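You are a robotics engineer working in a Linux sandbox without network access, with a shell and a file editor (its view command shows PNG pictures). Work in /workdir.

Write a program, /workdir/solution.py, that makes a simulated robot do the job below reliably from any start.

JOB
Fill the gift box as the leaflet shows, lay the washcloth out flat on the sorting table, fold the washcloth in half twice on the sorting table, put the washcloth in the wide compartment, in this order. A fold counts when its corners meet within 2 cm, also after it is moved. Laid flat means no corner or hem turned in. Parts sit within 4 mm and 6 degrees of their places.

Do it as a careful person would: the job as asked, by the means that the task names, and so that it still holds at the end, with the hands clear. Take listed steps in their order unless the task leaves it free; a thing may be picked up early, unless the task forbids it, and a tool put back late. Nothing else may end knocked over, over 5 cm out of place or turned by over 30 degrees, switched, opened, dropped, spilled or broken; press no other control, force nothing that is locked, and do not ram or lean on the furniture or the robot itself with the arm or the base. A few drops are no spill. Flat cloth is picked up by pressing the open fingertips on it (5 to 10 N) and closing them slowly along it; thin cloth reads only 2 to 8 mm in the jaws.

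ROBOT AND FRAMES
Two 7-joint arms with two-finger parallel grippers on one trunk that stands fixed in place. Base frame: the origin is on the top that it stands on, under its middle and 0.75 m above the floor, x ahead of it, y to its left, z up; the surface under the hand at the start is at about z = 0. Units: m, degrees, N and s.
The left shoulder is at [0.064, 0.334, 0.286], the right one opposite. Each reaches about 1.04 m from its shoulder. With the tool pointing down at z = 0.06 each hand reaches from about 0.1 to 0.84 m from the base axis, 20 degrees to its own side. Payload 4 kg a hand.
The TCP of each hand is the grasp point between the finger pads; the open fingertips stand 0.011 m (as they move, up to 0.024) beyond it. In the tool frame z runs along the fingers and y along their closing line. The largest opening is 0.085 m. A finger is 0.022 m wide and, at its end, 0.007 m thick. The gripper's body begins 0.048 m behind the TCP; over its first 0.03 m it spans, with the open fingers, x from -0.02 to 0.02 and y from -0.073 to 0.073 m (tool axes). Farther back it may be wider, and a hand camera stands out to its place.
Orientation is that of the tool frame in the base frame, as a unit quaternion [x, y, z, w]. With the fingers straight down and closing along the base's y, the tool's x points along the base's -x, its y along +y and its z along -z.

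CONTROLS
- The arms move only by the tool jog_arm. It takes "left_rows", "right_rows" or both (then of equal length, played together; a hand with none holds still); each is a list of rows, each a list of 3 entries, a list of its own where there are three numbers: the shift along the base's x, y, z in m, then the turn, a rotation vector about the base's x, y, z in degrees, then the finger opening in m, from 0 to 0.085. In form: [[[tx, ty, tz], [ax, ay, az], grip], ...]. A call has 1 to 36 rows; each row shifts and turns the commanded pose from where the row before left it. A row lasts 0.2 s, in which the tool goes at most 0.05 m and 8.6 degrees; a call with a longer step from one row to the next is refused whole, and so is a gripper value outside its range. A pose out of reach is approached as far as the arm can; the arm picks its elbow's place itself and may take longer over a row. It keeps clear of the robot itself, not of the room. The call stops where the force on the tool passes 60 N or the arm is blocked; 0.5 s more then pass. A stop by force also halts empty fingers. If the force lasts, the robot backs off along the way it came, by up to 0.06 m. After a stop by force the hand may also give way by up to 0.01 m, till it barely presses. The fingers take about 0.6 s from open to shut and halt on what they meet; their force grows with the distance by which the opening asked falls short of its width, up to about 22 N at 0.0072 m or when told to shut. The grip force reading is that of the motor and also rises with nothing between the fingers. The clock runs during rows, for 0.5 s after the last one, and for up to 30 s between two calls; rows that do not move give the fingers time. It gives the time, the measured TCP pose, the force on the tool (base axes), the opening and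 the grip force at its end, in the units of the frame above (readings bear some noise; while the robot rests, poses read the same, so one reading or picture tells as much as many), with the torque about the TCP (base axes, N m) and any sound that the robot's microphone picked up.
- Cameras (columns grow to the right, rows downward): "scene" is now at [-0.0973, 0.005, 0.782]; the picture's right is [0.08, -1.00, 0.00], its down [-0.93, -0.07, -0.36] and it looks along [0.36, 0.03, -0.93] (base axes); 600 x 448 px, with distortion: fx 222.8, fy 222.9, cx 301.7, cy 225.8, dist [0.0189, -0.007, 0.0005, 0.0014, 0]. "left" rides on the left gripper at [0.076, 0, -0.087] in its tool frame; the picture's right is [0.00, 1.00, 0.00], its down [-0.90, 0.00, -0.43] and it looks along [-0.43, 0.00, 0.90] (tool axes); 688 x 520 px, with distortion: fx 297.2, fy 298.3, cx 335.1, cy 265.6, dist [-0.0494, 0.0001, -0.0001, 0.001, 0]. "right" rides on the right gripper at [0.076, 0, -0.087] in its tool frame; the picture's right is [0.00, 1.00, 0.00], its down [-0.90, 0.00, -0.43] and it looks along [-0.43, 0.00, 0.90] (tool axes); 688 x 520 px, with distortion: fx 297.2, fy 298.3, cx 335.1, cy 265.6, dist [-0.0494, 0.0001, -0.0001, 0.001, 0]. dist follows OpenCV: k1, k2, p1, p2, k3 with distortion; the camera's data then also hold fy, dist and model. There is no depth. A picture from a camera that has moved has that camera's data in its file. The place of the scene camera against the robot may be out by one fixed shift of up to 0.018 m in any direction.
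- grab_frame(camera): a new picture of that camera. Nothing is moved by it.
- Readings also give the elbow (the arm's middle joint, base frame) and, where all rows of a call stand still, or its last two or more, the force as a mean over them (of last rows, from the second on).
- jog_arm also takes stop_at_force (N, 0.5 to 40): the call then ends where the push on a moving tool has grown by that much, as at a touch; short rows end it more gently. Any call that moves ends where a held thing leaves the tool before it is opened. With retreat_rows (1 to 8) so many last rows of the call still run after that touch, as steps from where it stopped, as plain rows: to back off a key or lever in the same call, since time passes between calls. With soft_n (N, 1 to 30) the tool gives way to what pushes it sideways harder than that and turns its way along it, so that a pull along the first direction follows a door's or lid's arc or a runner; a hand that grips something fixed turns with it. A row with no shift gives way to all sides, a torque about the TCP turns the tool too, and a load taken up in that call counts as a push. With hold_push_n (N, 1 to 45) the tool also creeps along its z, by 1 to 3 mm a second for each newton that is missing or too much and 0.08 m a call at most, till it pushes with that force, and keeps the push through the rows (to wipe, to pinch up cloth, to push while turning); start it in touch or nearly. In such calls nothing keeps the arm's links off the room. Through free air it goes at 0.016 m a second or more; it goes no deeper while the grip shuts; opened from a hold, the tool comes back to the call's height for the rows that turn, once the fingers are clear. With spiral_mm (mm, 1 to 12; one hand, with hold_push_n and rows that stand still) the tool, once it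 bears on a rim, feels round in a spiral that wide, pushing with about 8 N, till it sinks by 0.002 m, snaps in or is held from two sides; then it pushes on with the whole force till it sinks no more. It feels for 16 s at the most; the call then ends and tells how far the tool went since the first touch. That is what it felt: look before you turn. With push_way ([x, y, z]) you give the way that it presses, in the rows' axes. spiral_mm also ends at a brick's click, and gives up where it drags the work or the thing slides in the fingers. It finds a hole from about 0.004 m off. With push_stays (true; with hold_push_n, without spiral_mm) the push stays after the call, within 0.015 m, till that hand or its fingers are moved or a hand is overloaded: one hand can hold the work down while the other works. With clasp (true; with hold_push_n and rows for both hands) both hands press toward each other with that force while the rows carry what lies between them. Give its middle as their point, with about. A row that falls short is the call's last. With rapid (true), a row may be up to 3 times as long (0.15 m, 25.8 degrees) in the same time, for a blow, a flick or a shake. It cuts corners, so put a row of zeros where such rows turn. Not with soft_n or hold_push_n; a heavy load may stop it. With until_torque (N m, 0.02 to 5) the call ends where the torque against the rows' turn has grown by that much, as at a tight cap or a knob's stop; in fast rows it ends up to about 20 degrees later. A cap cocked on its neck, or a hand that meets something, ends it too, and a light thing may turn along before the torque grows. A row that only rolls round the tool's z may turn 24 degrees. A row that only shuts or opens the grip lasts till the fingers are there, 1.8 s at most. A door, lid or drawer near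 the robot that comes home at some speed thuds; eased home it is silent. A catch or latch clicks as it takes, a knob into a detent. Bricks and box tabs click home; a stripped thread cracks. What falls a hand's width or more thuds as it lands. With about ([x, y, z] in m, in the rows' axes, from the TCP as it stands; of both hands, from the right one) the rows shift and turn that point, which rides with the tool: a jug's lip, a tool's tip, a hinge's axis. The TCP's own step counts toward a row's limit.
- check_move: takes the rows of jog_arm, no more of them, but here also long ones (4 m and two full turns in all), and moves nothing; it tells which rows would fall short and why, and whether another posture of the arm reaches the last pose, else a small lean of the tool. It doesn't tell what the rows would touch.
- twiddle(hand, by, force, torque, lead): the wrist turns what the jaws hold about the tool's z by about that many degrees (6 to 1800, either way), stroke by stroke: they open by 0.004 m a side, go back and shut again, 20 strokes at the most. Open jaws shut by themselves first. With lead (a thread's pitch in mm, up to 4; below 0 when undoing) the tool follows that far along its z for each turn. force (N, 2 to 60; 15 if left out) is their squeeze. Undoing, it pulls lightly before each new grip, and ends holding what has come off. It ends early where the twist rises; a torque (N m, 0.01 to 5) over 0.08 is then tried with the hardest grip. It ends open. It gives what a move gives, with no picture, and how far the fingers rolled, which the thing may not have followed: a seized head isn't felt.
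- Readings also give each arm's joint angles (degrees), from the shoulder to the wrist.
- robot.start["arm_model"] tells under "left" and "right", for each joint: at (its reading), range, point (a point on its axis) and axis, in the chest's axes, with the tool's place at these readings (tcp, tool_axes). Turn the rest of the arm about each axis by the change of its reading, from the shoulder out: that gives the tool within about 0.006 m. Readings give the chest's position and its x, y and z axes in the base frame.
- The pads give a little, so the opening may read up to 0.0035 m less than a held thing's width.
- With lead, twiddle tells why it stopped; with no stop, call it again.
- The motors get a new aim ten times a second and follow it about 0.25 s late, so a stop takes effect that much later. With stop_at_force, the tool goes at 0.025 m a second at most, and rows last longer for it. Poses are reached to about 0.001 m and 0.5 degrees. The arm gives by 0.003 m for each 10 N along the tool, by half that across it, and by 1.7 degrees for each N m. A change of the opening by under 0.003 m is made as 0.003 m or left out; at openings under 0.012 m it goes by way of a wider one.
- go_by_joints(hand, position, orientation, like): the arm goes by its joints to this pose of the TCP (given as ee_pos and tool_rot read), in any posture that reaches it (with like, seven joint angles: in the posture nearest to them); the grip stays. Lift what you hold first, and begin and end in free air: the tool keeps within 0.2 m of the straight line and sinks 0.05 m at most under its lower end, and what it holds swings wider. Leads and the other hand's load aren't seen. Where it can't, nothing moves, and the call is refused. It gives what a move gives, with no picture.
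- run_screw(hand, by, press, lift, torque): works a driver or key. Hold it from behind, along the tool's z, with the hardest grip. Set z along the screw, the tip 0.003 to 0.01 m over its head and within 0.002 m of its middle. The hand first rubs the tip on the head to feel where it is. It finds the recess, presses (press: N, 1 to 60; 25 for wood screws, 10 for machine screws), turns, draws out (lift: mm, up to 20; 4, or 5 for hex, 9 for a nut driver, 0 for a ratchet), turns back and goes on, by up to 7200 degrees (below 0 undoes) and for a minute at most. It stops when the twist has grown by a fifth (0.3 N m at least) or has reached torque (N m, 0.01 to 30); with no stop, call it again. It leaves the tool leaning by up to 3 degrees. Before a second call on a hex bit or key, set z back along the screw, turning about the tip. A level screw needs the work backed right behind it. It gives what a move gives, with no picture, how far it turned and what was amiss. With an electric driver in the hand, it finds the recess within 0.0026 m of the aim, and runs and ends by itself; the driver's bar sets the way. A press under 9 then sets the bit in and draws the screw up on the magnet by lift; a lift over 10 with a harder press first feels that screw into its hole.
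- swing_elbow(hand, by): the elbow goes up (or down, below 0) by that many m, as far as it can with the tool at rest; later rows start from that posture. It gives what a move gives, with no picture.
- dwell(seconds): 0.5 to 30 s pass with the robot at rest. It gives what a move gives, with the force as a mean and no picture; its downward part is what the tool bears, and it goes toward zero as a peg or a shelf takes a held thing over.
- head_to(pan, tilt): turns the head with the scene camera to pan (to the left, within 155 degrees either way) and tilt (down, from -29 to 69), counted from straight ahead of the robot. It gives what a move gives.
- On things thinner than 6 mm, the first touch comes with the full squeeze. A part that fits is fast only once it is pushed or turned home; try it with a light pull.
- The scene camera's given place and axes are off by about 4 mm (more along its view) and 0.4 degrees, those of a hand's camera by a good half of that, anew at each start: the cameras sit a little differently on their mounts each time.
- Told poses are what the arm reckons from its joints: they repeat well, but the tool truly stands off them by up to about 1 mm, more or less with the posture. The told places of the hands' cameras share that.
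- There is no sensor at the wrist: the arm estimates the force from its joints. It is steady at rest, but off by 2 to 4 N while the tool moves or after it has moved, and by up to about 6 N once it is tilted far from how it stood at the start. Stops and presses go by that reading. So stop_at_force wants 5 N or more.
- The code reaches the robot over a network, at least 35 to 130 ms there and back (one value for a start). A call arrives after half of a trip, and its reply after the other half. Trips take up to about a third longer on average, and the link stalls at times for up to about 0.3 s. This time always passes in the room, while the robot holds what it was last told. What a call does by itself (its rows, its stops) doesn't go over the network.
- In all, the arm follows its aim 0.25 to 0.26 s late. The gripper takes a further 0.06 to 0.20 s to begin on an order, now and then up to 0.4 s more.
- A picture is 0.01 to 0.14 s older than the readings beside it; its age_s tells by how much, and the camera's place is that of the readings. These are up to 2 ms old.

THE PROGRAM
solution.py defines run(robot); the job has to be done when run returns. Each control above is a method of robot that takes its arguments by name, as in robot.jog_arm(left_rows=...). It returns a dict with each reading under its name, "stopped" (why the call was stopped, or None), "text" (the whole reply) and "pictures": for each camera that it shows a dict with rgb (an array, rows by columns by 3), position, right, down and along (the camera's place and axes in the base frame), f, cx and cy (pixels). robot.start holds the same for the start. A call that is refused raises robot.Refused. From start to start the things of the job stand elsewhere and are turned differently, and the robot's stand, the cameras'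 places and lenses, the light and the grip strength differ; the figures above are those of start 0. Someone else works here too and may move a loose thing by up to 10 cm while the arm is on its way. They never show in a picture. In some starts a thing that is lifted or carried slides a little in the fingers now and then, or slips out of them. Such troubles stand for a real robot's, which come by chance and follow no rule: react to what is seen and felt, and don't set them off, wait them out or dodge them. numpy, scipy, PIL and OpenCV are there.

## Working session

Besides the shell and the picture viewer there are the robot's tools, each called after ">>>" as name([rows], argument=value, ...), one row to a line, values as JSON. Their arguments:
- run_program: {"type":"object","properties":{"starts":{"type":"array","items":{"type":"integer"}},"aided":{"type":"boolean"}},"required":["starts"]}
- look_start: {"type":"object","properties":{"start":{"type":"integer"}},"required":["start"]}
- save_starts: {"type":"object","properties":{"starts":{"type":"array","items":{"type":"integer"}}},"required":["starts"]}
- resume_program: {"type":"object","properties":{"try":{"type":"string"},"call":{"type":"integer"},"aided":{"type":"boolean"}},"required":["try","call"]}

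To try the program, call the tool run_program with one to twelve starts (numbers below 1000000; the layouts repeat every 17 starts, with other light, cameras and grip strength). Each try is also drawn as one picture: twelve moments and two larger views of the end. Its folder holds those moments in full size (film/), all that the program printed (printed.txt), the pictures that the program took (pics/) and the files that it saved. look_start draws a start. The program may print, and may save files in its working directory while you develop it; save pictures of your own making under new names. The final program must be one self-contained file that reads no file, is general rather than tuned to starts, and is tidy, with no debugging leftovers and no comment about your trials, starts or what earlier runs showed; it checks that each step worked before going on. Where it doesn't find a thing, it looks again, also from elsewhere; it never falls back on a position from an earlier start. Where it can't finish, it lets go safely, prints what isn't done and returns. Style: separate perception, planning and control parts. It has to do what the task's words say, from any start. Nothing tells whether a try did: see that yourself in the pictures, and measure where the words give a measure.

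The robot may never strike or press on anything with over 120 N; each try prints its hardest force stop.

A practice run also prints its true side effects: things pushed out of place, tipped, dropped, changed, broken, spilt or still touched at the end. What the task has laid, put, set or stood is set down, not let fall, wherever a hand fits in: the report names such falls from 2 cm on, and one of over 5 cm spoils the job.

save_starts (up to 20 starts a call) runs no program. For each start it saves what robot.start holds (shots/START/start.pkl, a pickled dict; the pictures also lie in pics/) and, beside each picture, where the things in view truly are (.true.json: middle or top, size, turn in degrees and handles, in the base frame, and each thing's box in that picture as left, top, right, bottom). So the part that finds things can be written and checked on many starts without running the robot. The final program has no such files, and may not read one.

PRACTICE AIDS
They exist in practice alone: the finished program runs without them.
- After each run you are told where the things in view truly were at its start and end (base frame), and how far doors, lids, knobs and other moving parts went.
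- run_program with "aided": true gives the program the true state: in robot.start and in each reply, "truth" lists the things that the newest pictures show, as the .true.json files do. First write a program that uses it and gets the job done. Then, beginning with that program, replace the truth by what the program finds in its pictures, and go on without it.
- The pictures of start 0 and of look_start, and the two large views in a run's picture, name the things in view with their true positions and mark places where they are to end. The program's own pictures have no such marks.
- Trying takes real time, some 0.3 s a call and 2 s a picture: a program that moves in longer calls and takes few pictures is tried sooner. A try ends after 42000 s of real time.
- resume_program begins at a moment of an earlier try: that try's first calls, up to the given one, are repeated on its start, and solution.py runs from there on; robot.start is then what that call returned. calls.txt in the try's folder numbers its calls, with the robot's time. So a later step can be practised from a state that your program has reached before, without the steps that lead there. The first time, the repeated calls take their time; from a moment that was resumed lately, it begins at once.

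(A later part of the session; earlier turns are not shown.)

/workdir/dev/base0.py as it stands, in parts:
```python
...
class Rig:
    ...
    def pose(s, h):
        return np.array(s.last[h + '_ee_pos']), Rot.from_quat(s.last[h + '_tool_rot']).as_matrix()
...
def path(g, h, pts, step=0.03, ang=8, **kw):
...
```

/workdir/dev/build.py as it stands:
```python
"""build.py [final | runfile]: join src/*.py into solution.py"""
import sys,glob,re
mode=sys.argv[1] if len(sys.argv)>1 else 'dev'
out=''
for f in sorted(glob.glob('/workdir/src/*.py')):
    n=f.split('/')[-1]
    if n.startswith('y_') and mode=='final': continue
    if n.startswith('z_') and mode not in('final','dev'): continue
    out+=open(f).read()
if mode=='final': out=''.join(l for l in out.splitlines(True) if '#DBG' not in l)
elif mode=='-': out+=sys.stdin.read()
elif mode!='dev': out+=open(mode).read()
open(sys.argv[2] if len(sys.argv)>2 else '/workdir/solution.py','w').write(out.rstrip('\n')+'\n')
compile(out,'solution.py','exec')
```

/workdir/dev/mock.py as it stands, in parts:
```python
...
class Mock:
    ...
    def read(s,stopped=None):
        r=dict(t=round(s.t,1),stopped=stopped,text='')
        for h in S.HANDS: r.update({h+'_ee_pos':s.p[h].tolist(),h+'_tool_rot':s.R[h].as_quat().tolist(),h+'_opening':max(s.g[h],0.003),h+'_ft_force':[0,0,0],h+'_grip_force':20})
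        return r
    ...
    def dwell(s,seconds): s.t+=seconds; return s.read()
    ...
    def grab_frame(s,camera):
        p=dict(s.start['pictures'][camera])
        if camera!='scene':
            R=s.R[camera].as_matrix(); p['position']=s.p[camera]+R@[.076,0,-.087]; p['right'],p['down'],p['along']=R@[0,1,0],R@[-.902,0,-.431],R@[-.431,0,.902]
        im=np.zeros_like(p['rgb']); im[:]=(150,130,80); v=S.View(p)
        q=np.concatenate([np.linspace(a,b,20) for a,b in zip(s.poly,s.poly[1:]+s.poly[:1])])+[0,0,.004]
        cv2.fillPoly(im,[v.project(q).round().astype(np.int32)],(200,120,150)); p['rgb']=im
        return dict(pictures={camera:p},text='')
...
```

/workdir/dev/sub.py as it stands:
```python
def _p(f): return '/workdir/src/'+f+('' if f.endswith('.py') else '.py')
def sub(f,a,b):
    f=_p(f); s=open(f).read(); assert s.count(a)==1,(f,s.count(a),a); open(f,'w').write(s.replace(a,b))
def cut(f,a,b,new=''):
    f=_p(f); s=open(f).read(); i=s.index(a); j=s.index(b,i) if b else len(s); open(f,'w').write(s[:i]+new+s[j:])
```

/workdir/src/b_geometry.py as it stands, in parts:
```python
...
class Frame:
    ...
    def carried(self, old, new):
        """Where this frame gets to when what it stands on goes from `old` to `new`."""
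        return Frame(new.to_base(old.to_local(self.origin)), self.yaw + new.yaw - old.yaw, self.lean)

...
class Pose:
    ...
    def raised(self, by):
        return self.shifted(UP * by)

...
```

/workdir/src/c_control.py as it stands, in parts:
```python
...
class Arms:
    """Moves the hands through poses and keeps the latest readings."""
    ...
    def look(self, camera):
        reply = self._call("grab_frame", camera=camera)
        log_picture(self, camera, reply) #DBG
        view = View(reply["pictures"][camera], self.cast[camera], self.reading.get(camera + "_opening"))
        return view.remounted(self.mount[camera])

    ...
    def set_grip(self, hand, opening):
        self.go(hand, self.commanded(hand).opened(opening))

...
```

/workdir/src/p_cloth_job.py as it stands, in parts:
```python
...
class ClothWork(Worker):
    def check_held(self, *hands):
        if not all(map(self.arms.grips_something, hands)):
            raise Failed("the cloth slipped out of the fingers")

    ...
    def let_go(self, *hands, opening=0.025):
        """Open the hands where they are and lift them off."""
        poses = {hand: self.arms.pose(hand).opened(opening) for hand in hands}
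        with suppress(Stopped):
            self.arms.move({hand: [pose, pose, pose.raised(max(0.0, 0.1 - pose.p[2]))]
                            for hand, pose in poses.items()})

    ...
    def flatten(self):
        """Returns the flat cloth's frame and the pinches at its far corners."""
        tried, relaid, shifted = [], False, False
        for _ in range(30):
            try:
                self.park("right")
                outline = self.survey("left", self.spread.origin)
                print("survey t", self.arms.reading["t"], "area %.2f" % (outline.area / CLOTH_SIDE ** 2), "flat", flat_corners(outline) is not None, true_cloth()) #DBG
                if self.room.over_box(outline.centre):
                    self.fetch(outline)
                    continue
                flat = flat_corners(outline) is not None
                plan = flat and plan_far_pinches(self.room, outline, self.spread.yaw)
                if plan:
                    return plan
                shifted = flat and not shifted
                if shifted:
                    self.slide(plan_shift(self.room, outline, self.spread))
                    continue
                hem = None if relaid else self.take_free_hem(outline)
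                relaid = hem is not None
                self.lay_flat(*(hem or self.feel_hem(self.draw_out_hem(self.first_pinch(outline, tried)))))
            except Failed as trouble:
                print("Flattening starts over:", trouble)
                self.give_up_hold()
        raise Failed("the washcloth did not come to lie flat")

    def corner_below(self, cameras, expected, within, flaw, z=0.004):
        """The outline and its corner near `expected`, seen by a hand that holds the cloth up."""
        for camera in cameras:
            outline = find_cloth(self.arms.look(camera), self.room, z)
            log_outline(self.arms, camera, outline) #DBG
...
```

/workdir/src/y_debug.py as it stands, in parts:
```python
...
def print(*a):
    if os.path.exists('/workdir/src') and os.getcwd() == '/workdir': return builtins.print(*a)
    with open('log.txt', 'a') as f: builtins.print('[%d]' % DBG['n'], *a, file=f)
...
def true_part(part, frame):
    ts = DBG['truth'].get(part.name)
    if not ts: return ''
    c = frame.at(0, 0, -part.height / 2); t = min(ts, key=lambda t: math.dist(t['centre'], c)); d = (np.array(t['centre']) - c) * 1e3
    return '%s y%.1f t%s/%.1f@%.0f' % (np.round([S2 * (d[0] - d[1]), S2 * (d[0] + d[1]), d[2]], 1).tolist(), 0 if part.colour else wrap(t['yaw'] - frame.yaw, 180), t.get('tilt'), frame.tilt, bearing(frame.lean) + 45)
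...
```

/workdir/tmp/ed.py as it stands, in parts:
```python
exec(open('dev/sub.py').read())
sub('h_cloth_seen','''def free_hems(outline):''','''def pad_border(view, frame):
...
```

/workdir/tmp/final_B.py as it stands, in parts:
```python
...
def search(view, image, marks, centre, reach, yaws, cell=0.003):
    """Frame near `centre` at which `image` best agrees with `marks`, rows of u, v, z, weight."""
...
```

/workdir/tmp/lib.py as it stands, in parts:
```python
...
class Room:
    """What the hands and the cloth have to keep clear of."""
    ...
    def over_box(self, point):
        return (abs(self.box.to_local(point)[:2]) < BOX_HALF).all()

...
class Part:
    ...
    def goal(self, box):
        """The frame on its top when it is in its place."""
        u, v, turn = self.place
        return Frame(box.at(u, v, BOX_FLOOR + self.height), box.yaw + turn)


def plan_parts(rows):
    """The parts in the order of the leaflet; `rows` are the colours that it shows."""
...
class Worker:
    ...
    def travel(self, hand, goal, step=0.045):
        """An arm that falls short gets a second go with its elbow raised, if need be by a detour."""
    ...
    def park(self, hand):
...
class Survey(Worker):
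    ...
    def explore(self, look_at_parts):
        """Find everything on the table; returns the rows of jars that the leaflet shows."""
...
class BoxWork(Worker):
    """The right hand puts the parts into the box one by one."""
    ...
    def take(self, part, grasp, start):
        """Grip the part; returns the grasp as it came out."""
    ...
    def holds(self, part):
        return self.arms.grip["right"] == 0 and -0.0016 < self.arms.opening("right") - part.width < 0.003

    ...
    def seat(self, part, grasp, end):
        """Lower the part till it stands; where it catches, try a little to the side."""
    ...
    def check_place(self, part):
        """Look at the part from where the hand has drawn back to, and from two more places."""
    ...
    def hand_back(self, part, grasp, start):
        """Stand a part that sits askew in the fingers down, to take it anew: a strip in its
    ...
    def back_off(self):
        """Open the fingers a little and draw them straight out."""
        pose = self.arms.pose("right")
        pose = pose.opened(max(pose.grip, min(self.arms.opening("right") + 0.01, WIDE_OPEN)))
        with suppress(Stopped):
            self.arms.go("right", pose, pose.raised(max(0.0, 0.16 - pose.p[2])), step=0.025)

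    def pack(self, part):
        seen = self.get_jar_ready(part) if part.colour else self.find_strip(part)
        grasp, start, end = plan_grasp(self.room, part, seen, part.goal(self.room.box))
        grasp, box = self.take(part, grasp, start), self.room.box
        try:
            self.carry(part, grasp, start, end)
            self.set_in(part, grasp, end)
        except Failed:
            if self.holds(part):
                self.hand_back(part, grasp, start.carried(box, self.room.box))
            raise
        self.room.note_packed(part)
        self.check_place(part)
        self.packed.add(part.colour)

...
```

```bash
cd /workdir && cat > solution.py <<'EOF'
def run(robot):
    r = robot.start
    print({k: v for k, v in r.items() if k.startswith("right") or k in ("t", "stopped")})
    print(r["text"][:1500])
    g = robot.grab_frame(camera="right")
    for t in g.get("truth") or []:
        if "strip" in t["name"]: print(t["name"], t["centre"], t["yaw"], t.get("tilt"))
    for k in range(6):
        d = robot.dwell(seconds=0.5)
        print(d["right_opening"], d["right_grip_force"])
EOF
```

```text
(no output)
```

>>> resume_program(try="148_start225", call=34, aided=true)

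```text
start 225: the program ran to its end; ended at 77 s after 7 calls; force stops 0; side effects: none; picture: runs/149_start225/film.png
truly, at the start (base frame, m): long strip middle [0.495, -0.481, 0.028], turned -45.0 degrees; short strip middle [0.424, -0.552, 0.028], turned -45.0 degrees; short strip middle [0.46, -0.516, 0.028], turned -45.0 degrees; pink jar middle [0.383, -0.598, 0.04], turned -7.0 degrees; yellow jar middle [0.382, -0.704, 0.04], turned -57.0 degrees; green jar middle [0.33, -0.544, 0.04], turned -32.0 degrees; purple jar middle [0.255, -0.61, 0.04], turned -39.0 degrees; orange jar middle [0.436, -0.651, 0.04], turned 18.0 degrees; blue jar middle [0.329, -0.651, 0.04], turned -82.0 degrees; washcloth middle [0.009, -0.158, 0.021], its own corners [[0.045, -0.189, 0.003], [-0.006, -0.085, 0.007], [-0.056, -0.184, 0.033], [0.035, -0.26, 0.003]], 28% lying open; sorting table top [0.292, -0.189, 0.0], turned -45.0 degrees; wide compartment top [0.295, -0.381, 0.01], turned -45.0 degrees; gift leaflet middle [0.394, -0.053, 0.133], turned -59.0 degrees; teal t-shirt middle [0.536, -0.788, 0.037], its own corners (two of the hem, then the upper outer ends) [[0.591, -0.845, 0.002], [0.532, -0.801, 0.001], [0.567, -0.688, 0.001], [0.515, -0.885, 0.001]], the middle of its top edge [0.486, -0.72, 0.005], 19% lying open; gift board middle [0.336, -0.499, 0.01], turned -45.0 degrees; gift box middle [0.257, -0.419, 0.031], turned -45.0 degrees
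truly, at the end (base frame, m): long strip middle [0.195, -0.481, 0.03], turned -45.0 degrees; short strip middle [0.424, -0.552, 0.028], turned -45.0 degrees; short strip middle [0.46, -0.516, 0.028], turned -45.0 degrees; pink jar middle [0.383, -0.598, 0.04], turned -7.0 degrees; green jar middle [0.33, -0.544, 0.04], turned -32.0 degrees; purple jar middle [0.255, -0.61, 0.04], turned -39.0 degrees; orange jar middle [0.436, -0.651, 0.04], turned 18.0 degrees; washcloth middle [0.009, -0.158, 0.021], its own corners [[0.045, -0.189, 0.003], [-0.006, -0.085, 0.007], [-0.056, -0.184, 0.033], [0.035, -0.26, 0.003]], 28% lying open; sorting table top [0.292, -0.189, 0.0], turned -45.0 degrees; wide compartment top [0.295, -0.381, 0.01], turned -45.0 degrees; gift box middle [0.257, -0.419, 0.031], turned -45.0 degrees; gift board middle [0.336, -0.499, 0.01], turned -45.0 degrees; gift leaflet middle [0.394, -0.053, 0.133], turned -59.0 degrees
{'stopped': None, 't': 70.1, 'right_ee_pos': [0.197, -0.4835, 0.135], 'right_tool_rot': [0.922, -0.383, -0.058, -0.024], 'right_ft_force': [-0.3, -2.4, 0.9], 'right_ft_torque': [0.31, -0.01, -0.15], 'right_opening': 0.0, 'right_grip_force': 23.7, 'right_joint angles': [-39.4, 8.9, 9.8, 136.7, -1.5, 41.7, 5.4], 'right_elbow': [0.1082, -0.376, 0.701], "right joints allow a turn about the tool's z of": [190.0, -180.0]}
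t: 70.1
left_ee_pos: [0.42, 0.1197, 0.3795]
left_tool_rot: [0.966, -0.257, 0.001, 0.001]
left_ft_force: [1.6, -0.7, 0.3]
left_ft_torque: [-0.01, -0.04, 0.06]
left_opening: 0.0853
left_grip_force: 0.1
left_joint angles: [56.3, 15.1, 36.3, 77.9, -9.0, 89.6, 8.9]
left_elbow: [0.1282, 0.2399, 0.6909]
right_ee_pos: [0.197, -0.4835, 0.135]
right_tool_rot: [0.922, -0.383, -0.058, -0.024]
right_ft_force: [-0.3, -2.4, 0.9]
right_ft_torque: [0.31, -0.01, -0.15]
right_opening: 0.0
right_grip_force: 23.7
right_joint angles: [-39.4, 8.9, 9.8, 136.7, -1.5, 41.7, 5.4]
right_elbow: [0.1082, -0.376, 0.701]
right joints allow a turn about the tool's z of: [190.0, -180.0]
chest position: [-0.0001, 0.0, 0.2857]
chest axes: [[1.0, 0.0, 0.0], [0.0, 1.0, 0.0], [0.0, 0.0, 1.0]]
head pan, tilt: [8.4, 68.8]
long strip [0.195, -0.481, 0.03] -45.0 0
short strip [0.424, -0.552, 0.028] -45.0 0
short strip [0.46, -0.516, 0.028] -45.0 0
0.0 23.4
0.0 24.0
0.0 23.8
0.0 24.6
0.0 24.4
0.0 23.7
```

```bash
cd /workdir && cp tmp/final_B.py solution.py && python3 - <<'EOF'
import glob,re,os,collections
full=[]
for d in sorted(glob.glob('runs/*')):
    txt=''
    for f in ('log.txt','printed.txt'):
        if os.path.exists(d+'/'+f): txt+=open(d+'/'+f).read()
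    if re.search(r'long strip t|Done: the box|Not done',txt):
        ev=re.findall(r'The (\w+ \w+) needs another try: (.*)',txt)
        full.append((d,ev))
print(len(full), len({d.split('start')[1] for d,_ in full}))
for d,ev in full:
    ev=[e for e in ev if 'not in the fingers' in e[1] or 'left' in e[1] or 'held' in e[1] or 'slip' in e[1]]
    if ev: print(d[5:], [(a,b[:60]) for a,b in ev][:3])
EOF
```

```text
117 109
044_start102 [('short strip', 'stopped in row 6 (right hand): the held thing left the tool;'), ('short strip', 'stopped in row 4 (right hand): the held thing left the tool;')]
096_start145 [('purple jar', 'it is not in the fingers')]
096_start146 [('long strip', 'stopped in row 5 (right hand): the held thing left the tool;'), ('short strip', 'it is not in the fingers')]
096_start150 [('purple jar', 'it is not in the fingers')]
113_start153 [('purple jar', 'it is not in the fingers')]
113_start158 [('short strip', 'stopped in row 4 (right hand): the held thing left the tool;'), ('green jar', 'stopped in row 4 (right hand): the held thing left the tool;'), ('green jar', 'it is not in the fingers')]
118_start164 [('blue jar', 'stopped in row 5 (right hand): the held thing left the tool;')]
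118_start170 [('short strip', 'stopped in row 4 (right hand): the held thing left the tool;'), ('short strip', 'stopped in row 4 (right hand): the held thing left the tool;')]
118_start175 [('green jar', 'it is not in the fingers')]
119_start177 [('orange jar', 'stopped in row 4 (right hand): the held thing left the tool;')]
119_start178 [('blue jar', 'stopped in row 4 (right hand): the held thing left the tool;')]
125_start178 [('green jar', 'it is not in the fingers')]
125_start184 [('purple jar', 'stopped in row 4 (right hand): the held thing left the tool;')]
125_start187 [('yellow jar', 'stopped in row 4 (right hand): the held thing left the tool;'), ('purple jar', 'it is not in the fingers')]
136_start197 [('short strip', 'stopped in row 4 (right hand): the held thing left the tool;')]
136_start200 [('short strip', 'stopped in row 4 (right hand): the held thing left the tool;')]
146_start190 [('long strip', 'stopped in row 4 (right hand): the held thing left the tool;')]
147_start211 [('long strip', 'stopped in row 4 (right hand): the held thing left the tool;')]
147_start212 [('yellow jar', 'stopped in row 4 (right hand): the held thing left the tool;')]
147_start217 [('orange jar', 'stopped in row 4 (right hand): the held thing left the tool;')]
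147_start221 [('green jar', 'it is not in the fingers')]
148_start225 [('long strip', 'it is not in the fingers')]
148_start227 [('blue jar', 'stopped in row 4 (right hand): the held thing left the tool;')]
```

```bash
cd /workdir && for d in 044_start102 096_start146 113_start158 118_start170 136_start197 136_start200 146_start190 147_start211; do echo "== $d"; cat runs/$d/log.txt runs/$d/printed.txt 2>/dev/null | grep -A1 -E "strip needs|BOX DONE|Done|Not done" | grep -E "strip needs|truth|BOX DONE|Done|Not done" | cut -c1-200 | head -8; done
```

```text
== 044_start102
[17] The short strip needs another try: stopped in row 6 (right hand): the held thing left the tool; the commanded pose is now the measured one
[18]    truth [{'name': 'short strip', 'centre': [0.495, -0.551, 0.028], 'size': [0.102, 0.003, 0.04], 'yaw': -45.0, 'tilt': 0, 'foot_top_z': [0.008, 0.048]}, {'name': 'short strip', 'centre': [0.492,
[33] The short strip needs another try: stopped in row 4 (right hand): the held thing left the tool; the commanded pose is now the measured one
[34]    truth [{'name': 'short strip', 'centre': [0.497, -0.553, 0.028], 'size': [0.102, 0.003, 0.04], 'yaw': -45.0, 'tilt': 0, 'foot_top_z': [0.008, 0.048]}, {'name': 'short strip', 'centre': [0.245,
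== 096_start146
[10] The long strip needs another try: stopped in row 5 (right hand): the held thing left the tool; the commanded pose is now the measured one
[11]    truth [([0.703, 0.041, 0.02], -1.0, 77)]
[23] The long strip needs another try: the long strip is not in sight
[24]    truth [([0.703, 0.041, 0.02], -1.0, 77)]
[36] The long strip needs another try: the long strip is not in sight
[37]    truth [([0.703, 0.041, 0.02], -1.0, 77)]
[56] The short strip needs another try: the short strip is not in sight
[57]    truth [([0.501, -0.148, 0.03], -90.0, 0), ([0.554, -0.15, 0.03], 1.0, 0)]
== 113_start158
[18] The short strip needs another try: stopped in row 4 (right hand): the held thing left the tool; the commanded pose is now the measured one
[19]    truth [([0.499, -0.153, 0.03], -90.0, 0), ([0.742, 0.01, 0.028], 0.0, 0)]
[24] The short strip needs another try: it catches on the rim
[25]    truth [([0.499, -0.153, 0.03], -90.0, 0), ([0.742, 0.009, 0.028], 0.0, 0)]
[69] BOX DONE 387.0
[143] Done: the box is filled and the folded washcloth lies in its wide compartment.
== 118_start170
[14] The short strip needs another try: stopped in row 4 (right hand): the held thing left the tool; the commanded pose is now the measured one
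[15]    truth [([0.738, -0.04, 0.028], 0.0, 0), ([0.74, 0.01, 0.028], 0.0, 0)]
[19] The short strip needs another try: it does not go in
[20]    truth [([0.738, -0.04, 0.028], 0.0, 0), ([0.74, 0.01, 0.028], 0.0, 0)]
[26] The short strip needs another try: it catches on the rim
[27]    truth [([0.745, -0.051, 0.034], -6.0, 9), ([0.74, 0.01, 0.028], 0.0, 0)]
[33] The short strip needs another try: it catches on the rim
[34]    truth [([0.745, -0.051, 0.034], -6.0, 9), ([0.738, 0.01, 0.028], 0.0, 0)]
== 136_start197
[18] The short strip needs another try: stopped in row 4 (right hand): the held thing left the tool; the commanded pose is now the measured one
[19]    truth [([0.498, -0.151, 0.03], -91.0, 0), ([0.743, 0.011, 0.028], 0.0, 0)]
[59] BOX DONE 370.9
[103] Done: the box is filled and the folded washcloth lies in its wide compartment.
== 136_start200
[18] The short strip needs another try: stopped in row 4 (right hand): the held thing left the tool; the commanded pose is now the measured one
[19]    truth [([0.499, -0.151, 0.03], -90.0, 0), ([0.74, 0.01, 0.028], 0.0, 0)]
[55] BOX DONE 336.9
[96] Done: the box is filled and the folded washcloth lies in its wide compartment.
== 146_start190
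[10] The long strip needs another try: stopped in row 4 (right hand): the held thing left the tool; the commanded pose is now the measured one
[11]    truth [([0.69, 0.01, 0.028], 0.0, 0)]
[59] BOX DONE 402.4
== 147_start211
The long strip needs another try: stopped in row 4 (right hand): the held thing left the tool; the commanded pose is now the measured one
Done: the box is filled and the folded washcloth lies in its wide compartment.
```

```bash
cd /workdir && cat src/b_geometry.py src/j_room.py
```

```text
# ======================================================================================
# Geometry
# ======================================================================================

UP = np.array([0.0, 0.0, 1.0])


def unit(angle):
    """Level unit vector at a bearing."""
    return np.array([math.cos(math.radians(angle)), math.sin(math.radians(angle)), 0.0])


def bearing(vector):
    return math.degrees(math.atan2(vector[1], vector[0]))


def wrap(angle, period=360.0):
    return (angle + period / 2) % period - period / 2


def at_height(point, z):
    return np.array([point[0], point[1], z])


def span(a, b):
    """Level distance between two points."""
    return math.hypot(a[0] - b[0], a[1] - b[1])


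def crossing(a, along_a, b, along_b):
    """Where two level lines meet."""
    return a + along_a * np.cross(b - a, along_b)[2] / (np.cross(along_a, along_b)[2] or 1e-9)


@dataclass
class Frame:
    """A frame with u along its yaw, v to the left of that and z up.

    `lean` is a level vector: the way its z leans, as long as the angle.
    """
    origin: np.ndarray
    yaw: float
    lean: np.ndarray = (0.0, 0.0, 0.0)

    @property
    def tilt(self):
        return math.hypot(*self.lean)

    @property
    def axes(self):
        level = np.array([unit(self.yaw), unit(self.yaw + 90), UP])
        if not self.tilt:
            return level
        return Rotation.from_rotvec(np.cross(UP, self.lean), degrees=True).apply(level)

    def moved(self, shift, turn=0.0, pitch=0.0, roll=0.0):
        """Shifted along its own axes, turned, and leant toward its u and its v."""
        return Frame(self.to_base(shift), self.yaw + turn,
                     self.lean + pitch * unit(self.yaw) + roll * unit(self.yaw + 90))

    def carried(self, old, new):
        """Where this frame gets to when what it stands on goes from `old` to `new`."""
        return Frame(new.to_base(old.to_local(self.origin)), self.yaw + new.yaw - old.yaw, self.lean)

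    def at(self, u, v, z=0.0):
        return self.to_base(np.array([u, v, z]))

    def to_base(self, points):
        return self.origin + np.asarray(points) @ self.axes

    def to_local(self, points):
        return (np.asarray(points) - self.origin) @ self.axes.T


def finger_length(opening):
    """How far the fingertips stand beyond the TCP."""
    return 0.024 - 0.013 * (opening / WIDE_OPEN) ** 2


@dataclass
class Pose:
    """A hand that points down, turned by `yaw` and then leant, with its opening.

    The camera sits on the side opposite to `yaw` and the fingers close square to it.
    `lean` is a level vector: the way the fingers point, as long as their angle.
    """
    p: np.ndarray
    yaw: float
    lean: np.ndarray = (0.0, 0.0, 0.0)
    grip: float = 0.0

    @property
    def rot(self):
        tilt = Rotation.from_rotvec(np.cross(self.lean, UP), degrees=True)
        turn = Rotation.from_euler("z", self.yaw, degrees=True)
        return (tilt * turn).as_matrix() @ np.diag([-1.0, 1.0, -1.0])

    @property
    def tip(self):
        return self.p + self.rot[:, 2] * finger_length(self.grip)

    @classmethod
    def from_tip(cls, tip, yaw, lean=(0.0, 0.0, 0.0), grip=0.0):
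        pose = cls(np.asarray(tip, float), yaw, np.asarray(lean, float), grip)
        return pose.shifted(-pose.rot[:, 2] * finger_length(grip))

    @classmethod
    def from_rotation(cls, p, rot, near_yaw, grip):
        way = rot[:, 2]
        lean = unit(bearing(way)) * math.degrees(math.acos(np.clip(-way[2], -1, 1)))
        upright = Rotation.from_rotvec(np.cross(UP, lean), degrees=True).apply(rot[:, 0])
        return cls(np.array(p, float), near_yaw + wrap(bearing(-upright) - near_yaw), lean, grip)

    def shifted(self, by):
        return replace(self, p=self.p + by)

    def raised(self, by):
        return self.shifted(UP * by)

    def opened(self, grip):
        return replace(self, grip=grip)

    def blend(self, other, share):
        def mix(a, b):
            return (1 - share) * np.asarray(a) + share * np.asarray(b)
        return Pose(mix(self.p, other.p), float(mix(self.yaw, other.yaw)),
                    mix(self.lean, other.lean), other.grip)


def turn_between(a, b):
    return Rotation.from_matrix(b.rot @ a.rot.T).as_rotvec(degrees=True)


def wrist_of(pose):
    return pose.p - WRIST_TO_TCP * pose.rot[:, 2]


def highest_elbow(hand, pose):
    arm = wrist_of(pose) - SHOULDER[hand]
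    length = np.linalg.norm(arm)
    along = arm / length
    across = UP - along * along[2]
    part = min(UPPER_ARM, (length ** 2 + UPPER_ARM ** 2 - FOREARM ** 2) / (2 * length))
    return (SHOULDER[hand] + along * part
            + across / np.linalg.norm(across) * math.sqrt(UPPER_ARM ** 2 - part ** 2))


def wrist_bearing(hand, pose):
    """Bearing of the wrist from the shoulder; the yaw has one turn of travel from there."""
    return bearing(wrist_of(pose) - SHOULDER[hand])


def wound(hand, pose):
    """The same pose with its yaw counted within the travel of the last joint."""
    start = wrist_bearing(hand, pose)
    return replace(pose, yaw=start + (pose.yaw - start) % 360)


# ======================================================================================
# Planning: room and reach
# ======================================================================================

PARKED = {"left": Pose(np.array([0.42, 0.12, 0.38]), 150.0, np.zeros(3), WIDE_OPEN),
          "right": Pose(np.array([0.25, -0.7, 0.28]), 135.0, np.zeros(3), WIDE_OPEN)}


@lru_cache
def hand_hull(opening):
    """Points on the outside of the gripper, its camera and the wrist, in the tool frame."""
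    tip, half = finger_length(opening), opening / 2
    edge = np.array([[0.011, half + 0.007, tip], [0.011, half + 0.012, tip - 0.036],
                     [0.02, half + 0.029, tip - 0.041], [0.02, 0.063 + half / 4, -0.055],
                     [0.02, 0.063 + half / 4, -0.065], [0.03, 0.045, -0.085]])
    finger = np.concatenate([np.linspace(a, b, count, endpoint=False)
                             for a, b, count in zip(edge, edge[1:], (8, 4, 4, 2, 4))] + [edge[-1:]])
    fingers = [finger * [x, y, 1] for x in (-1, -0.33, 0.33, 1) for y in (-1, 1)]
    blocks = [list(itertools.product(*sides)) for sides in (
        ((0.064, 0.098), (-0.016, 0.016), (-0.113, -0.08)),
        ((-0.056, -0.028), (-0.02, 0.02), (-0.117, -0.08)),
        ((0.078,), (-0.046, 0, 0.046), (-0.166, -0.14)))]
    wrist = [unit(angle) * POST_RADIUS + UP * z for angle in range(0, 360, 45)
             for z in np.arange(-0.31, -0.09, 0.035)]
    return np.concatenate(fingers + blocks + [wrist])


def block_distance(points, low, high):
    beyond = np.maximum(np.subtract(low, points), np.subtract(points, high))
    return np.linalg.norm(np.maximum(beyond, 0), axis=-1) + np.minimum(beyond.max(-1), 0)


def post_distance(points, foot, radius, height):
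    aside = np.linalg.norm(points[..., :2] - np.asarray(foot)[:2], axis=-1) - radius
    return np.maximum(aside, points[..., 2] - height)


class Room:
    """What the hands and the cloth have to keep clear of."""

    def __init__(self):
        self.leaflet = None
        self.box = None
        self.jars = {}
        self.partitions = []

    def move_box(self, box):
        """The jars share the board with the box."""
        self.jars = {colour: lid.carried(self.box, box) for colour, lid in self.jars.items()}
        self.box = box

    def note_packed(self, part):
        top = part.goal(self.box)
        if part.colour:
            self.jars[part.colour] = top
        else:
            ends = [top.at(side * part.length / 2, 0) for side in (-1, 1)]
            self.partitions.append(tuple(self.box.to_local(ends)))

    def over_box(self, point):
        return (abs(self.box.to_local(point)[:2]) < BOX_HALF).all()

    def among_jars(self, point):
        u, v, _ = self.box.to_local(point)
        return abs(u) < BOX_HALF[0] + 0.03 and -BOX_HALF[1] - 0.06 < v < DIVIDER

    @staticmethod
    def to_robot(points, reserve):
        mast = np.minimum(post_distance(points, (0, 0), POST_RADIUS, 0.06),
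                          block_distance(points, (-0.1, -0.028, 0.05), (0.066, 0.028, 0.1)))
        pole = block_distance(points, (-0.12, -0.025, 0.1), (0.015, 0.025, 0.6))
        return np.minimum.reduce([mast, pole] + [
            post_distance(points, SHOULDER[hand], POST_RADIUS, 0.33) - reserve for hand in HANDS])

    def to_leaflet(self, points):
        u, v, z = np.moveaxis(self.leaflet.to_local(points), -1, 0)
        front = (z * LEAFLET_RIDGE - v * LEAFLET_HEIGHT) / math.hypot(LEAFLET_RIDGE, LEAFLET_HEIGHT)
        faces = np.maximum.reduce([front, v - LEAFLET_DEPTH, z - LEAFLET_HEIGHT])
        side = abs(u) - LEAFLET_HALF_WIDTH
        return np.where((side > 0) & (faces > 0), np.hypot(side, faces), np.maximum(side, faces))

    def to_box(self, points):
        local = self.box.to_local(points)
        return np.minimum(
            block_distance(local, (*-BOX_HALF, -1), (*BOX_HALF, BOX_RIM)),
            block_distance(local, (*(-BOX_HALF - 0.012), -1), (*(BOX_HALF + 0.012), 0.02)))

    def to_walls(self, points):
        """Distance to the open box: its floor, its walls and the strips that are in it."""
        local = self.box.to_local(points)
        ends = [(start, end) for start, end, _ in box_walls()] + self.partitions
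        return np.minimum.reduce([local[..., 2] - BOX_FLOOR] + [
            block_distance(local, np.minimum(start, end) - [0.002, 0.002, 1],
                           np.maximum(start, end) + [0.002, 0.002, 0]) for start, end in ends])

    def distance(self, points, reserve=0.0, inside=False):
        points = np.asarray(points)
        distances = [self.to_robot(points, reserve)]
        if self.leaflet:
            distances.append(self.to_leaflet(points))
        if self.box:
            distances.append(self.to_walls(points) if inside else self.to_box(points))
        for lid in self.jars.values():
            local = lid.to_local(points)
            distances += [np.maximum(post_distance(local, (0, 0), radius, top), -JAR_HEIGHT - local[..., 2])
                          for radius, top in ((LID_RADIUS + 0.001, 0.0), (JAR_RADIUS, -0.016))]
        return np.minimum.reduce(distances)

    def clearance(self, *poses, inside=False):
        """Least room around the hand; the robot keeps a reserve of its own from its posts."""
        hulls = [pose.p + hand_hull(pose.grip) @ pose.rot.T for pose in poses]
        return self.distance(np.concatenate(hulls), 0.013, inside).min()


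def in_reach(hand, pose):
    """Whether the arm, elbow up, can take the pose with the yaw as it is counted."""
    wrist = wrist_of(pose)
    if not 0.252 < math.dist(wrist, SHOULDER[hand]) < UPPER_ARM + FOREARM - 0.008:
        return False
    forearm = (wrist - highest_elbow(hand, pose)) / FOREARM
    bend = math.degrees(math.acos(np.clip(forearm @ pose.rot[:, 2], -1, 1)))
    return bend < 114 and 10 < pose.yaw - wrist_bearing(hand, pose) < 350


def all_in_reach(hand, poses):
    """Whether the arm can also follow the ways from pose to pose."""
    return all(in_reach(hand, a.blend(b, share))
               for a, b in zip(poses, poses[1:]) for share in np.linspace(0, 1, 7))


def leans(most, step=5):
    """Level lean vectors up to `most` degrees, the smallest first."""
    return [np.zeros(3)] + [unit(way) * size for size in range(step, most + 1, step)
                            for way in range(0, 360, 30)]


def plan_pose(room, hand, tip, yaw, lean=(0, 0, 0), grips=(0.0,), margin=0.008, most=40):
    """The pose nearest to the wanted lean that has its fingertips at `tip`, or None."""
    for extra in leans(most):
        poses = [Pose.from_tip(tip, yaw, extra + lean, grip) for grip in grips]
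        if in_reach(hand, poses[0]) and room.clearance(*poses) > margin:
            return poses[0]
    return None


def plan_view(room, hand, target, height, yaws):
    """An open hand whose camera is `height` above `target`, with it in the free part of the picture."""
    for extra in leans(30):
        for yaw in yaws:
            pose = Pose(np.zeros(3), yaw, extra, WIDE_OPEN)
            camera = pose.rot @ [CAMERA_OFFSET, 0, -CAMERA_HEIGHT]
            sight = pose.rot @ [-0.14, 0, 1]
            pose = wound(hand, pose.shifted(target - camera - sight * height))
            if in_reach(hand, pose) and room.clearance(pose) > 0.025:
                return pose
    raise Failed("no place to look from")


def plan_route(room, start, goal, lowest=0.09):
    """Poses that lead from `start` to `goal` over whatever stands between."""
    def clear(a, b):
        return room.clearance(*(a.blend(b, share) for share in np.linspace(0, 1, 13)))

    need = min(0.025, room.clearance(start) - 0.003, room.clearance(goal) - 0.003)
    for height in np.arange(lowest, 0.4, 0.04):
        up = start.raised(max(0.0, height - start.p[2]))
        over = goal.raised(max(0.0, height - goal.p[2]))
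        if clear(up, over) > need:
            break
    return [pose for pose, end in ((up, start), (over, goal)) if pose.p[2] > end.p[2]] + [goal]


def plan_detours(room, start, goal):
    """Routes that begin with a step aside, the roomiest first."""
    need = min(0.01, room.clearance(start) - 0.003)
    asides = [start.shifted(0.06 * unit(way) + UP * rise)
              for rise in (0.04, 0.0) for way in range(0, 360, 45)]
    for aside in sorted(asides, key=room.clearance, reverse=True):
        if room.clearance(start.blend(aside, 0.5), aside) > need:
            yield [aside] + plan_route(room, aside, goal)
```

```bash
cd /workdir && cat src/d_view.py src/e_shapes.py
```

```text
# ======================================================================================
# Perception: cameras and colours
# ======================================================================================

class View:
    """A picture with its camera and, for a hand's camera, the opening of the fingers before it."""

    def __init__(self, picture, cast=np.ones(3), opening=WIDE_OPEN):
        self.rgb, self.cast, self.opening = np.asarray(picture["rgb"]), cast, opening
        self.position = np.array(picture["position"], float)
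        axes = np.array([picture[key] for key in ("right", "down", "along")], float)
        self.axes = Rotation.from_matrix(axes).as_matrix()
        self.matrix = np.array([[picture["f"], 0, picture["cx"]],
                                [0, picture.get("fy", picture["f"]), picture["cy"]], [0, 0, 1]])
        self.dist = np.array(picture.get("dist", np.zeros(5)), float)

    def remounted(self, error):
        """This view with its camera shifted (m) and turned (rad) in its own axes."""
        view = copy.copy(self)
        view.position = self.position + error[:3] @ self.axes
        view.axes = Rotation.from_rotvec(error[3:]).as_matrix().T @ self.axes
        return view

    def project(self, points):
        local = (np.asarray(points) - self.position) @ self.axes.T
        depth = np.maximum(local[..., 2], 1e-4)
        x, y = local[..., 0] / depth, local[..., 1] / depth
        k1, k2, p1, p2 = self.dist[:4]
        r2 = np.minimum(x * x + y * y, 4.0)
        k = 1 + k1 * r2 + k2 * r2 * r2
        x, y = (x * k + 2 * p1 * x * y + p2 * (r2 + 2 * x * x),
                y * k + p1 * (r2 + 2 * y * y) + 2 * p2 * x * y)
        pixels = np.stack([x, y], -1) * np.diag(self.matrix)[:2] + self.matrix[:2, 2]
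        return np.clip(pixels, -1e4, 1e4)

    def rays(self, pixels):
        flat = cv2.undistortPoints(np.array(pixels, float).reshape(-1, 1, 2), self.matrix, self.dist)
        return np.column_stack([flat.reshape(-1, 2), np.ones(len(flat))]) @ self.axes

    def on_level(self, pixels, z):
        """Where the pixels' rays meet the level at height z."""
        rays = self.rays(pixels)
        return self.position + rays * (z - self.position[2]) / rays[:, 2:]

    @cached_property
    def log_rgb(self):
        return np.log(cv2.GaussianBlur(self.rgb.astype(np.float32), (0, 0), 0.7) + 4)

    @cached_property
    def magenta(self):
        """Red and blue against green: little changed by shadow or by warm or cold light."""
        return self.log_rgb @ np.float32([1, -2, 1])

    @cached_property
    def past_fingers(self):
        """The part of the picture that the fingers leave free."""
        rows, columns = np.indices(self.rgb.shape[:2])
        if self.opening is None:
            return rows >= 0
        x = (columns - self.matrix[0, 2]) / self.matrix[0, 0]
        y = (rows - self.matrix[1, 2]) / self.matrix[1, 1]
        if self.opening < 0.014:
            return y < np.maximum(0.11, 0.5 * abs(x))
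        return (y < 0.11) | ((abs(x) < 0.3) & (y < 0.58))

    @cached_property
    def white(self):
        """The darkest channel, as a share of what is bright in the picture."""
        darkest = cv2.GaussianBlur(self.rgb.astype(np.float32), (0, 0), 0.6).min(2)
        return darkest / np.percentile(darkest, 95)

    @cached_property
    def hsv(self):
        """Hue (degrees), saturation and value, freed of the camera's colour cast."""
        neutral = cv2.GaussianBlur(self.rgb.astype(np.float32), (0, 0), 0.7) / (255 * self.cast)
        return cv2.cvtColor(neutral.astype(np.float32), cv2.COLOR_RGB2HSV)

    @cached_property
    def brown(self):
        """Red against green, which tells card from wood; dulled where a jar's colour shows."""
        red = cv2.GaussianBlur(self.log_rgb @ np.float32([1, -1, 0]), (0, 0), 0.7)
        red -= math.log(self.cast[0] / self.cast[1])
        gaudy = (self.hsv[..., 1] > 0.68) | (abs(wrap(self.hsv[..., 0] - 40)) > 35) | (red > 0.45)
        gaudy = cv2.morphologyEx(gaudy.astype(np.uint8), cv2.MORPH_OPEN, np.ones((5, 5)))
        return np.where(cv2.dilate(gaudy, np.ones((5, 5))), 0.12, np.clip(red, 0.08, 0.32))

    @staticmethod
    def at_pixels(image, pixels):
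        """Values of `image` at pixels; 0 outside."""
        flat = np.reshape(pixels, (-1, pixels.shape[-2], 2)).astype(np.float32)
        values = cv2.remap(np.asarray(image, np.float32), flat, None, cv2.INTER_LINEAR)
        return values.reshape(pixels.shape[:-1] + image.shape[2:])

    def sample(self, image, points):
        """Values of `image`, which is as large as the picture, at points in the room."""
        return self.at_pixels(image, self.project(points))


class Grid:
    """A raster on a level of the room, for pictures seen from straight above."""

    def __init__(self, frame, u_range, v_range, cell):
        self.frame, self.cell = frame, cell
        self.u, self.v = np.arange(*u_range, cell), np.arange(*v_range, cell)

    def points(self, z):
        u, v = np.meshgrid(self.u, self.v)
        return self.frame.to_base(np.stack([u, v, np.full_like(u, z)], -1))

    def to_base(self, cells, z=0.0):
        """Points in the room for (column, row) pairs."""
        local = np.asarray(cells, float) * self.cell + [self.u[0], self.v[0]]
        return self.frame.to_base(np.concatenate([local, np.full_like(local[..., :1], z)], -1))


# ======================================================================================
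# Perception: things of known shape
# ======================================================================================

def search(view, image, marks, centre, reach, yaws, cell=0.003):
    """Frame near `centre` at which `image` best agrees with `marks`, rows of u, v, z, weight."""
    rim = math.ceil(np.linalg.norm(marks[:, :2], axis=1).max() / cell) + 1
    count = 2 * round(reach / cell) + 1
    bounds = np.array([-(count // 2 + rim), count // 2 + rim + 0.5]) * cell
    grid = Grid(Frame(at_height(centre, 0), 0), bounds, bounds, cell)
    levels = {z: view.sample(image, grid.points(z)) for z in set(marks[:, 2])}
    best = (-np.inf, None)
    for yaw in yaws:
        offsets = (marks[:, :2] @ Frame(None, yaw).axes[:2, :2] / cell).round().astype(int) + rim
        score = sum(weight * levels[z][row:row + count, column:column + count]
                    for (column, row), (z, weight) in zip(offsets, marks[:, 2:].astype(float)))
        if score.max() > best[0]:
            row, column = np.unravel_index(score.argmax(), score.shape)
            best = score.max(), Frame(grid.to_base([column + rim, row + rim]), float(yaw))
    return best[1]


class Edges:
    """Straight borders of a thing in its own frame, cut into short pieces."""

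    def __init__(self, borders, piece=0.016):
        """`borders` holds start, end and the side on which the picture's values are higher."""
        points, inward = [], []
        for start, end, side in borders:
            count = max(1, round(math.dist(start, end) / piece))
            points += list(np.linspace(start, end, count * 9).reshape(count, 9, 3))
            inward += [side] * count
        self.points, self.inward = np.array(points), np.array(inward, float)

    def marks(self, gap):
        """Marks for `search`: on the thing and beside it, `gap` from each piece."""
        return np.concatenate([
            np.column_stack([(self.points[:, 4] + sign * gap * self.inward).round(3),
                             np.full(len(self.points), sign)]) for sign in (1, -1)])

    def sight(self, view, image, frame, reach, contrast):
        """Which pieces show within `reach` metres of their places, their pixels and normals."""
        points = frame.to_base(self.points)
        pixels = view.project(points)
        along = pixels[:, -1] - pixels[:, 0]
        normal = along[:, ::-1] * [1, -1] / (np.linalg.norm(along, axis=1)[:, None] + 1e-9)
        inward = view.project(points[:, 4] + 0.001 * self.inward @ frame.axes) - pixels[:, 4]
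        normal *= np.sign((normal * inward).sum(1))[:, None]
        most = max(2.0, reach * view.matrix[0, 0] / math.dist(points.mean((0, 1)), view.position))
        steps = np.arange(-most - 1.5, most + 1.6, 0.25)
        across = pixels[:, :, None] + steps[:, None] * normal[:, None, None]
        profiles = view.at_pixels(image, across).mean(1)
        rise = profiles[:, 8:] - profiles[:, :-8]
        peak = rise[:, 2:-2].argmax(1) + 2
        left, top, right = (rise[np.arange(len(rise)), peak + k] for k in (-2, 0, 2))
        shift = steps[peak + 4] + 0.25 * (right - left) / np.maximum(2 * top - left - right, 1e-9)
        in_view = view.at_pixels(view.past_fingers, across).min((1, 2)) > 0.99
        seen = in_view & (top > contrast) & (top >= np.maximum(left, right))
        return seen, in_view, pixels[:, 4] + shift[:, None] * normal, normal


@dataclass
class Fit:
    """A fitted frame, the error of the camera's mount, and how well the borders agree."""
    frame: Frame
    mount: np.ndarray
    agreement: float
    pieces: int


MOUNT_SPREAD = np.array([0.002, 0.002, 0.005, 0.004, 0.004, 0.004])
LEVEL_PLAY, NO_PLAY = (0.02, 0.02, 0, 5, 0, 0), (0,) * 6


def fit_edges(sights, frame, reaches, contrast, play=LEVEL_PLAY, mount_free=False):
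    """Move `frame` till the borders meet those in the pictures; `sights` are (view, image, edges).

    `play` tells how far the frame may be off, in the order of Frame.moved.
    """
    spread = np.r_[play, MOUNT_SPREAD * mount_free]
    free = np.flatnonzero(spread)
    state = np.zeros(len(free))

    def unpack(state):
        values = np.zeros(len(spread))
        values[free] = state * spread[free]
        return frame.moved(values[:3], *values[3:6]), values[6:]

    def misses(state, found):
        placed, mount = unpack(state)
        return np.concatenate([
            ((view.remounted(mount).project(placed.to_base(edges.points[seen, 4]))
              - pixels[seen]) * normal[seen]).sum(1)
            for (view, _, edges), (seen, _, pixels, normal) in zip(sights, found)])

    for reach in reaches:
        placed, mount = unpack(state)
        found = [edges.sight(view.remounted(mount), image, placed, reach, contrast)
                 for view, image, edges in sights]
        slack = 0.5 + 100 * reach
        state = least_squares(lambda state: np.r_[misses(state, found) / slack, 0.5 * state], state,
                              loss="cauchy").x
    agreeing = int((abs(misses(state, found)) < 1.2).sum())
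    DBG["misses"] = misses(state, found); DBG["found"] = found #DBG
    return Fit(*unpack(state), agreeing / max(1, sum(row[1].sum() for row in found)), agreeing)


def box_walls():
    """Middle lines of the walls' tops, short of the corners, with their normals."""
    u, v = BOX_HALF - BOX_WALL / 2
    return ([((x, 0.006 - v, BOX_RIM), (x, v - 0.006, BOX_RIM), unit(0)) for x in (-u, u)]
            + [((0.006 - u, y, BOX_RIM), (u - 0.006, y, BOX_RIM), unit(90)) for y in (-v, DIVIDER, v)])


RIM = Edges([(start - side * BOX_WALL / 2, end - side * BOX_WALL / 2, side)
             for start, end, normal in box_walls() for side in (normal, -normal)])


def spot_box(view, centre):
    """The box anywhere around `centre`, by the thin white lines of its rim; None if not there."""
    lines = cv2.morphologyEx(view.log_rgb.min(2), cv2.MORPH_TOPHAT, np.ones((7, 7)))
    lines = cv2.GaussianBlur(np.minimum(lines, 0.25) * view.past_fingers, (0, 0), 1.5)
    marks = np.array([(*point, 1) for start, end, _ in box_walls()
                      for point in np.linspace(start, end, round(math.dist(start, end) / 0.015))])
    frame = search(view, lines, marks, centre, 0.25, range(-180, 180, 2))
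    return fit_box([view], frame, mount_free=True)


def fit_box(views, frame, play=LEVEL_PLAY, mount_free=False, least=25):
    fit = fit_edges([(view, view.white, RIM) for view in views], frame,
                    (0.007, 0.003, 0.0015), 0.03, play, mount_free)
    return fit if fit.agreement > 0.5 and fit.pieces > least else None


FACE_UP = np.array([0, LEAFLET_RIDGE, LEAFLET_HEIGHT]) / math.hypot(LEAFLET_RIDGE, LEAFLET_HEIGHT)
LEAFLET_BORDER = Edges(
    [((0.006 - LEAFLET_HALF_WIDTH, 0, 0), (LEAFLET_HALF_WIDTH - 0.006, 0, 0), unit(90))]
    + [(side * LEAFLET_HALF_WIDTH * unit(0) + 0.01 * FACE_UP,
        side * LEAFLET_HALF_WIDTH * unit(0) + 0.15 * FACE_UP, -side * unit(0)) for side in (-1, 1)])


def spot_leaflet(view, centre, reach=0.22):
    """The leaflet that faces the robot, by the foot and the sides of its white front; or None."""
    pale = cv2.GaussianBlur(view.log_rgb.min(2), (0, 0), 1.5)
    pale = np.clip(pale, *np.percentile(pale[view.past_fingers], (30, 97)))
    pale = (pale - pale.mean()) * view.past_fingers
    frame = search(view, pale, LEAFLET_BORDER.marks(0.005), centre, reach, range(-130, -9, 2), 0.004)
    fit = fit_edges([(view, view.white, LEAFLET_BORDER)], frame, (0.01, 0.004), 0.03)
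    return fit if fit.agreement > 0.5 and fit.pieces > 20 else None
```

```bash
cd /workdir && python3 - <<'EOF'
exec(open('dev/sub.py').read())
sub('o_box_job','''    def pack(self, part):
''','''    def reclaim(self, part, grasp, end):
        """A strip that has slipped out over its place may stand there: square it and press it home."""
        self.back_off()
        self.travel("right", grasp.pose(end, grasp.loose).raised(0.09))
        self.check_place(part)
        self.seat(part, self.take(part, replace(grasp, wide=grasp.loose), end), end)
        self.let_go(grasp.loose)

    def pack(self, part):
''')
sub('o_box_job','''        except Failed:
            if self.holds(part):
                self.hand_back(part, grasp, start.carried(box, self.room.box))
            raise
''','''        except Failed as trouble:
            if self.holds(part):
                self.hand_back(part, grasp, start.carried(box, self.room.box))
                raise
            if part.colour or not self.room.over_box(self.arms.pose("right").tip):
                raise
            print(f"The {part.name} was lost over the box: {trouble}")
            self.reclaim(part, grasp, end.carried(box, self.room.box))
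''')
EOF
cat > tmp/r50.py <<'EOF'
def run(robot):
    arms, room = Arms(robot), Room()
    survey, box = Survey(arms, room), BoxWork(arms, room)
    plain, dropped = box.carry, []
    def carry(part, grasp, start, end):
        plain(part, grasp, start, end)
        if part not in dropped:
            dropped.append(part)
            arms.set_grip("right", 0.006); arms.set_grip("right", 0.0)
            arms.look("right"); print("DROPPED", part.name, true_part(part, part.goal(room.box)))
            box.check_held(part)
    box.carry = carry
    try:
        parts = plan_parts(survey.explore(box.look_around))
        box.park("left")
        for part in parts[:3]:
            box.pack(part)
        print("STRIPS DONE", arms.reading["t"])
    except Exception as trouble:
        import traceback; print(traceback.format_exc()[-300:])
EOF
cat tmp/r50.py | python3 dev/build.py -
```

```text
(no output)
```

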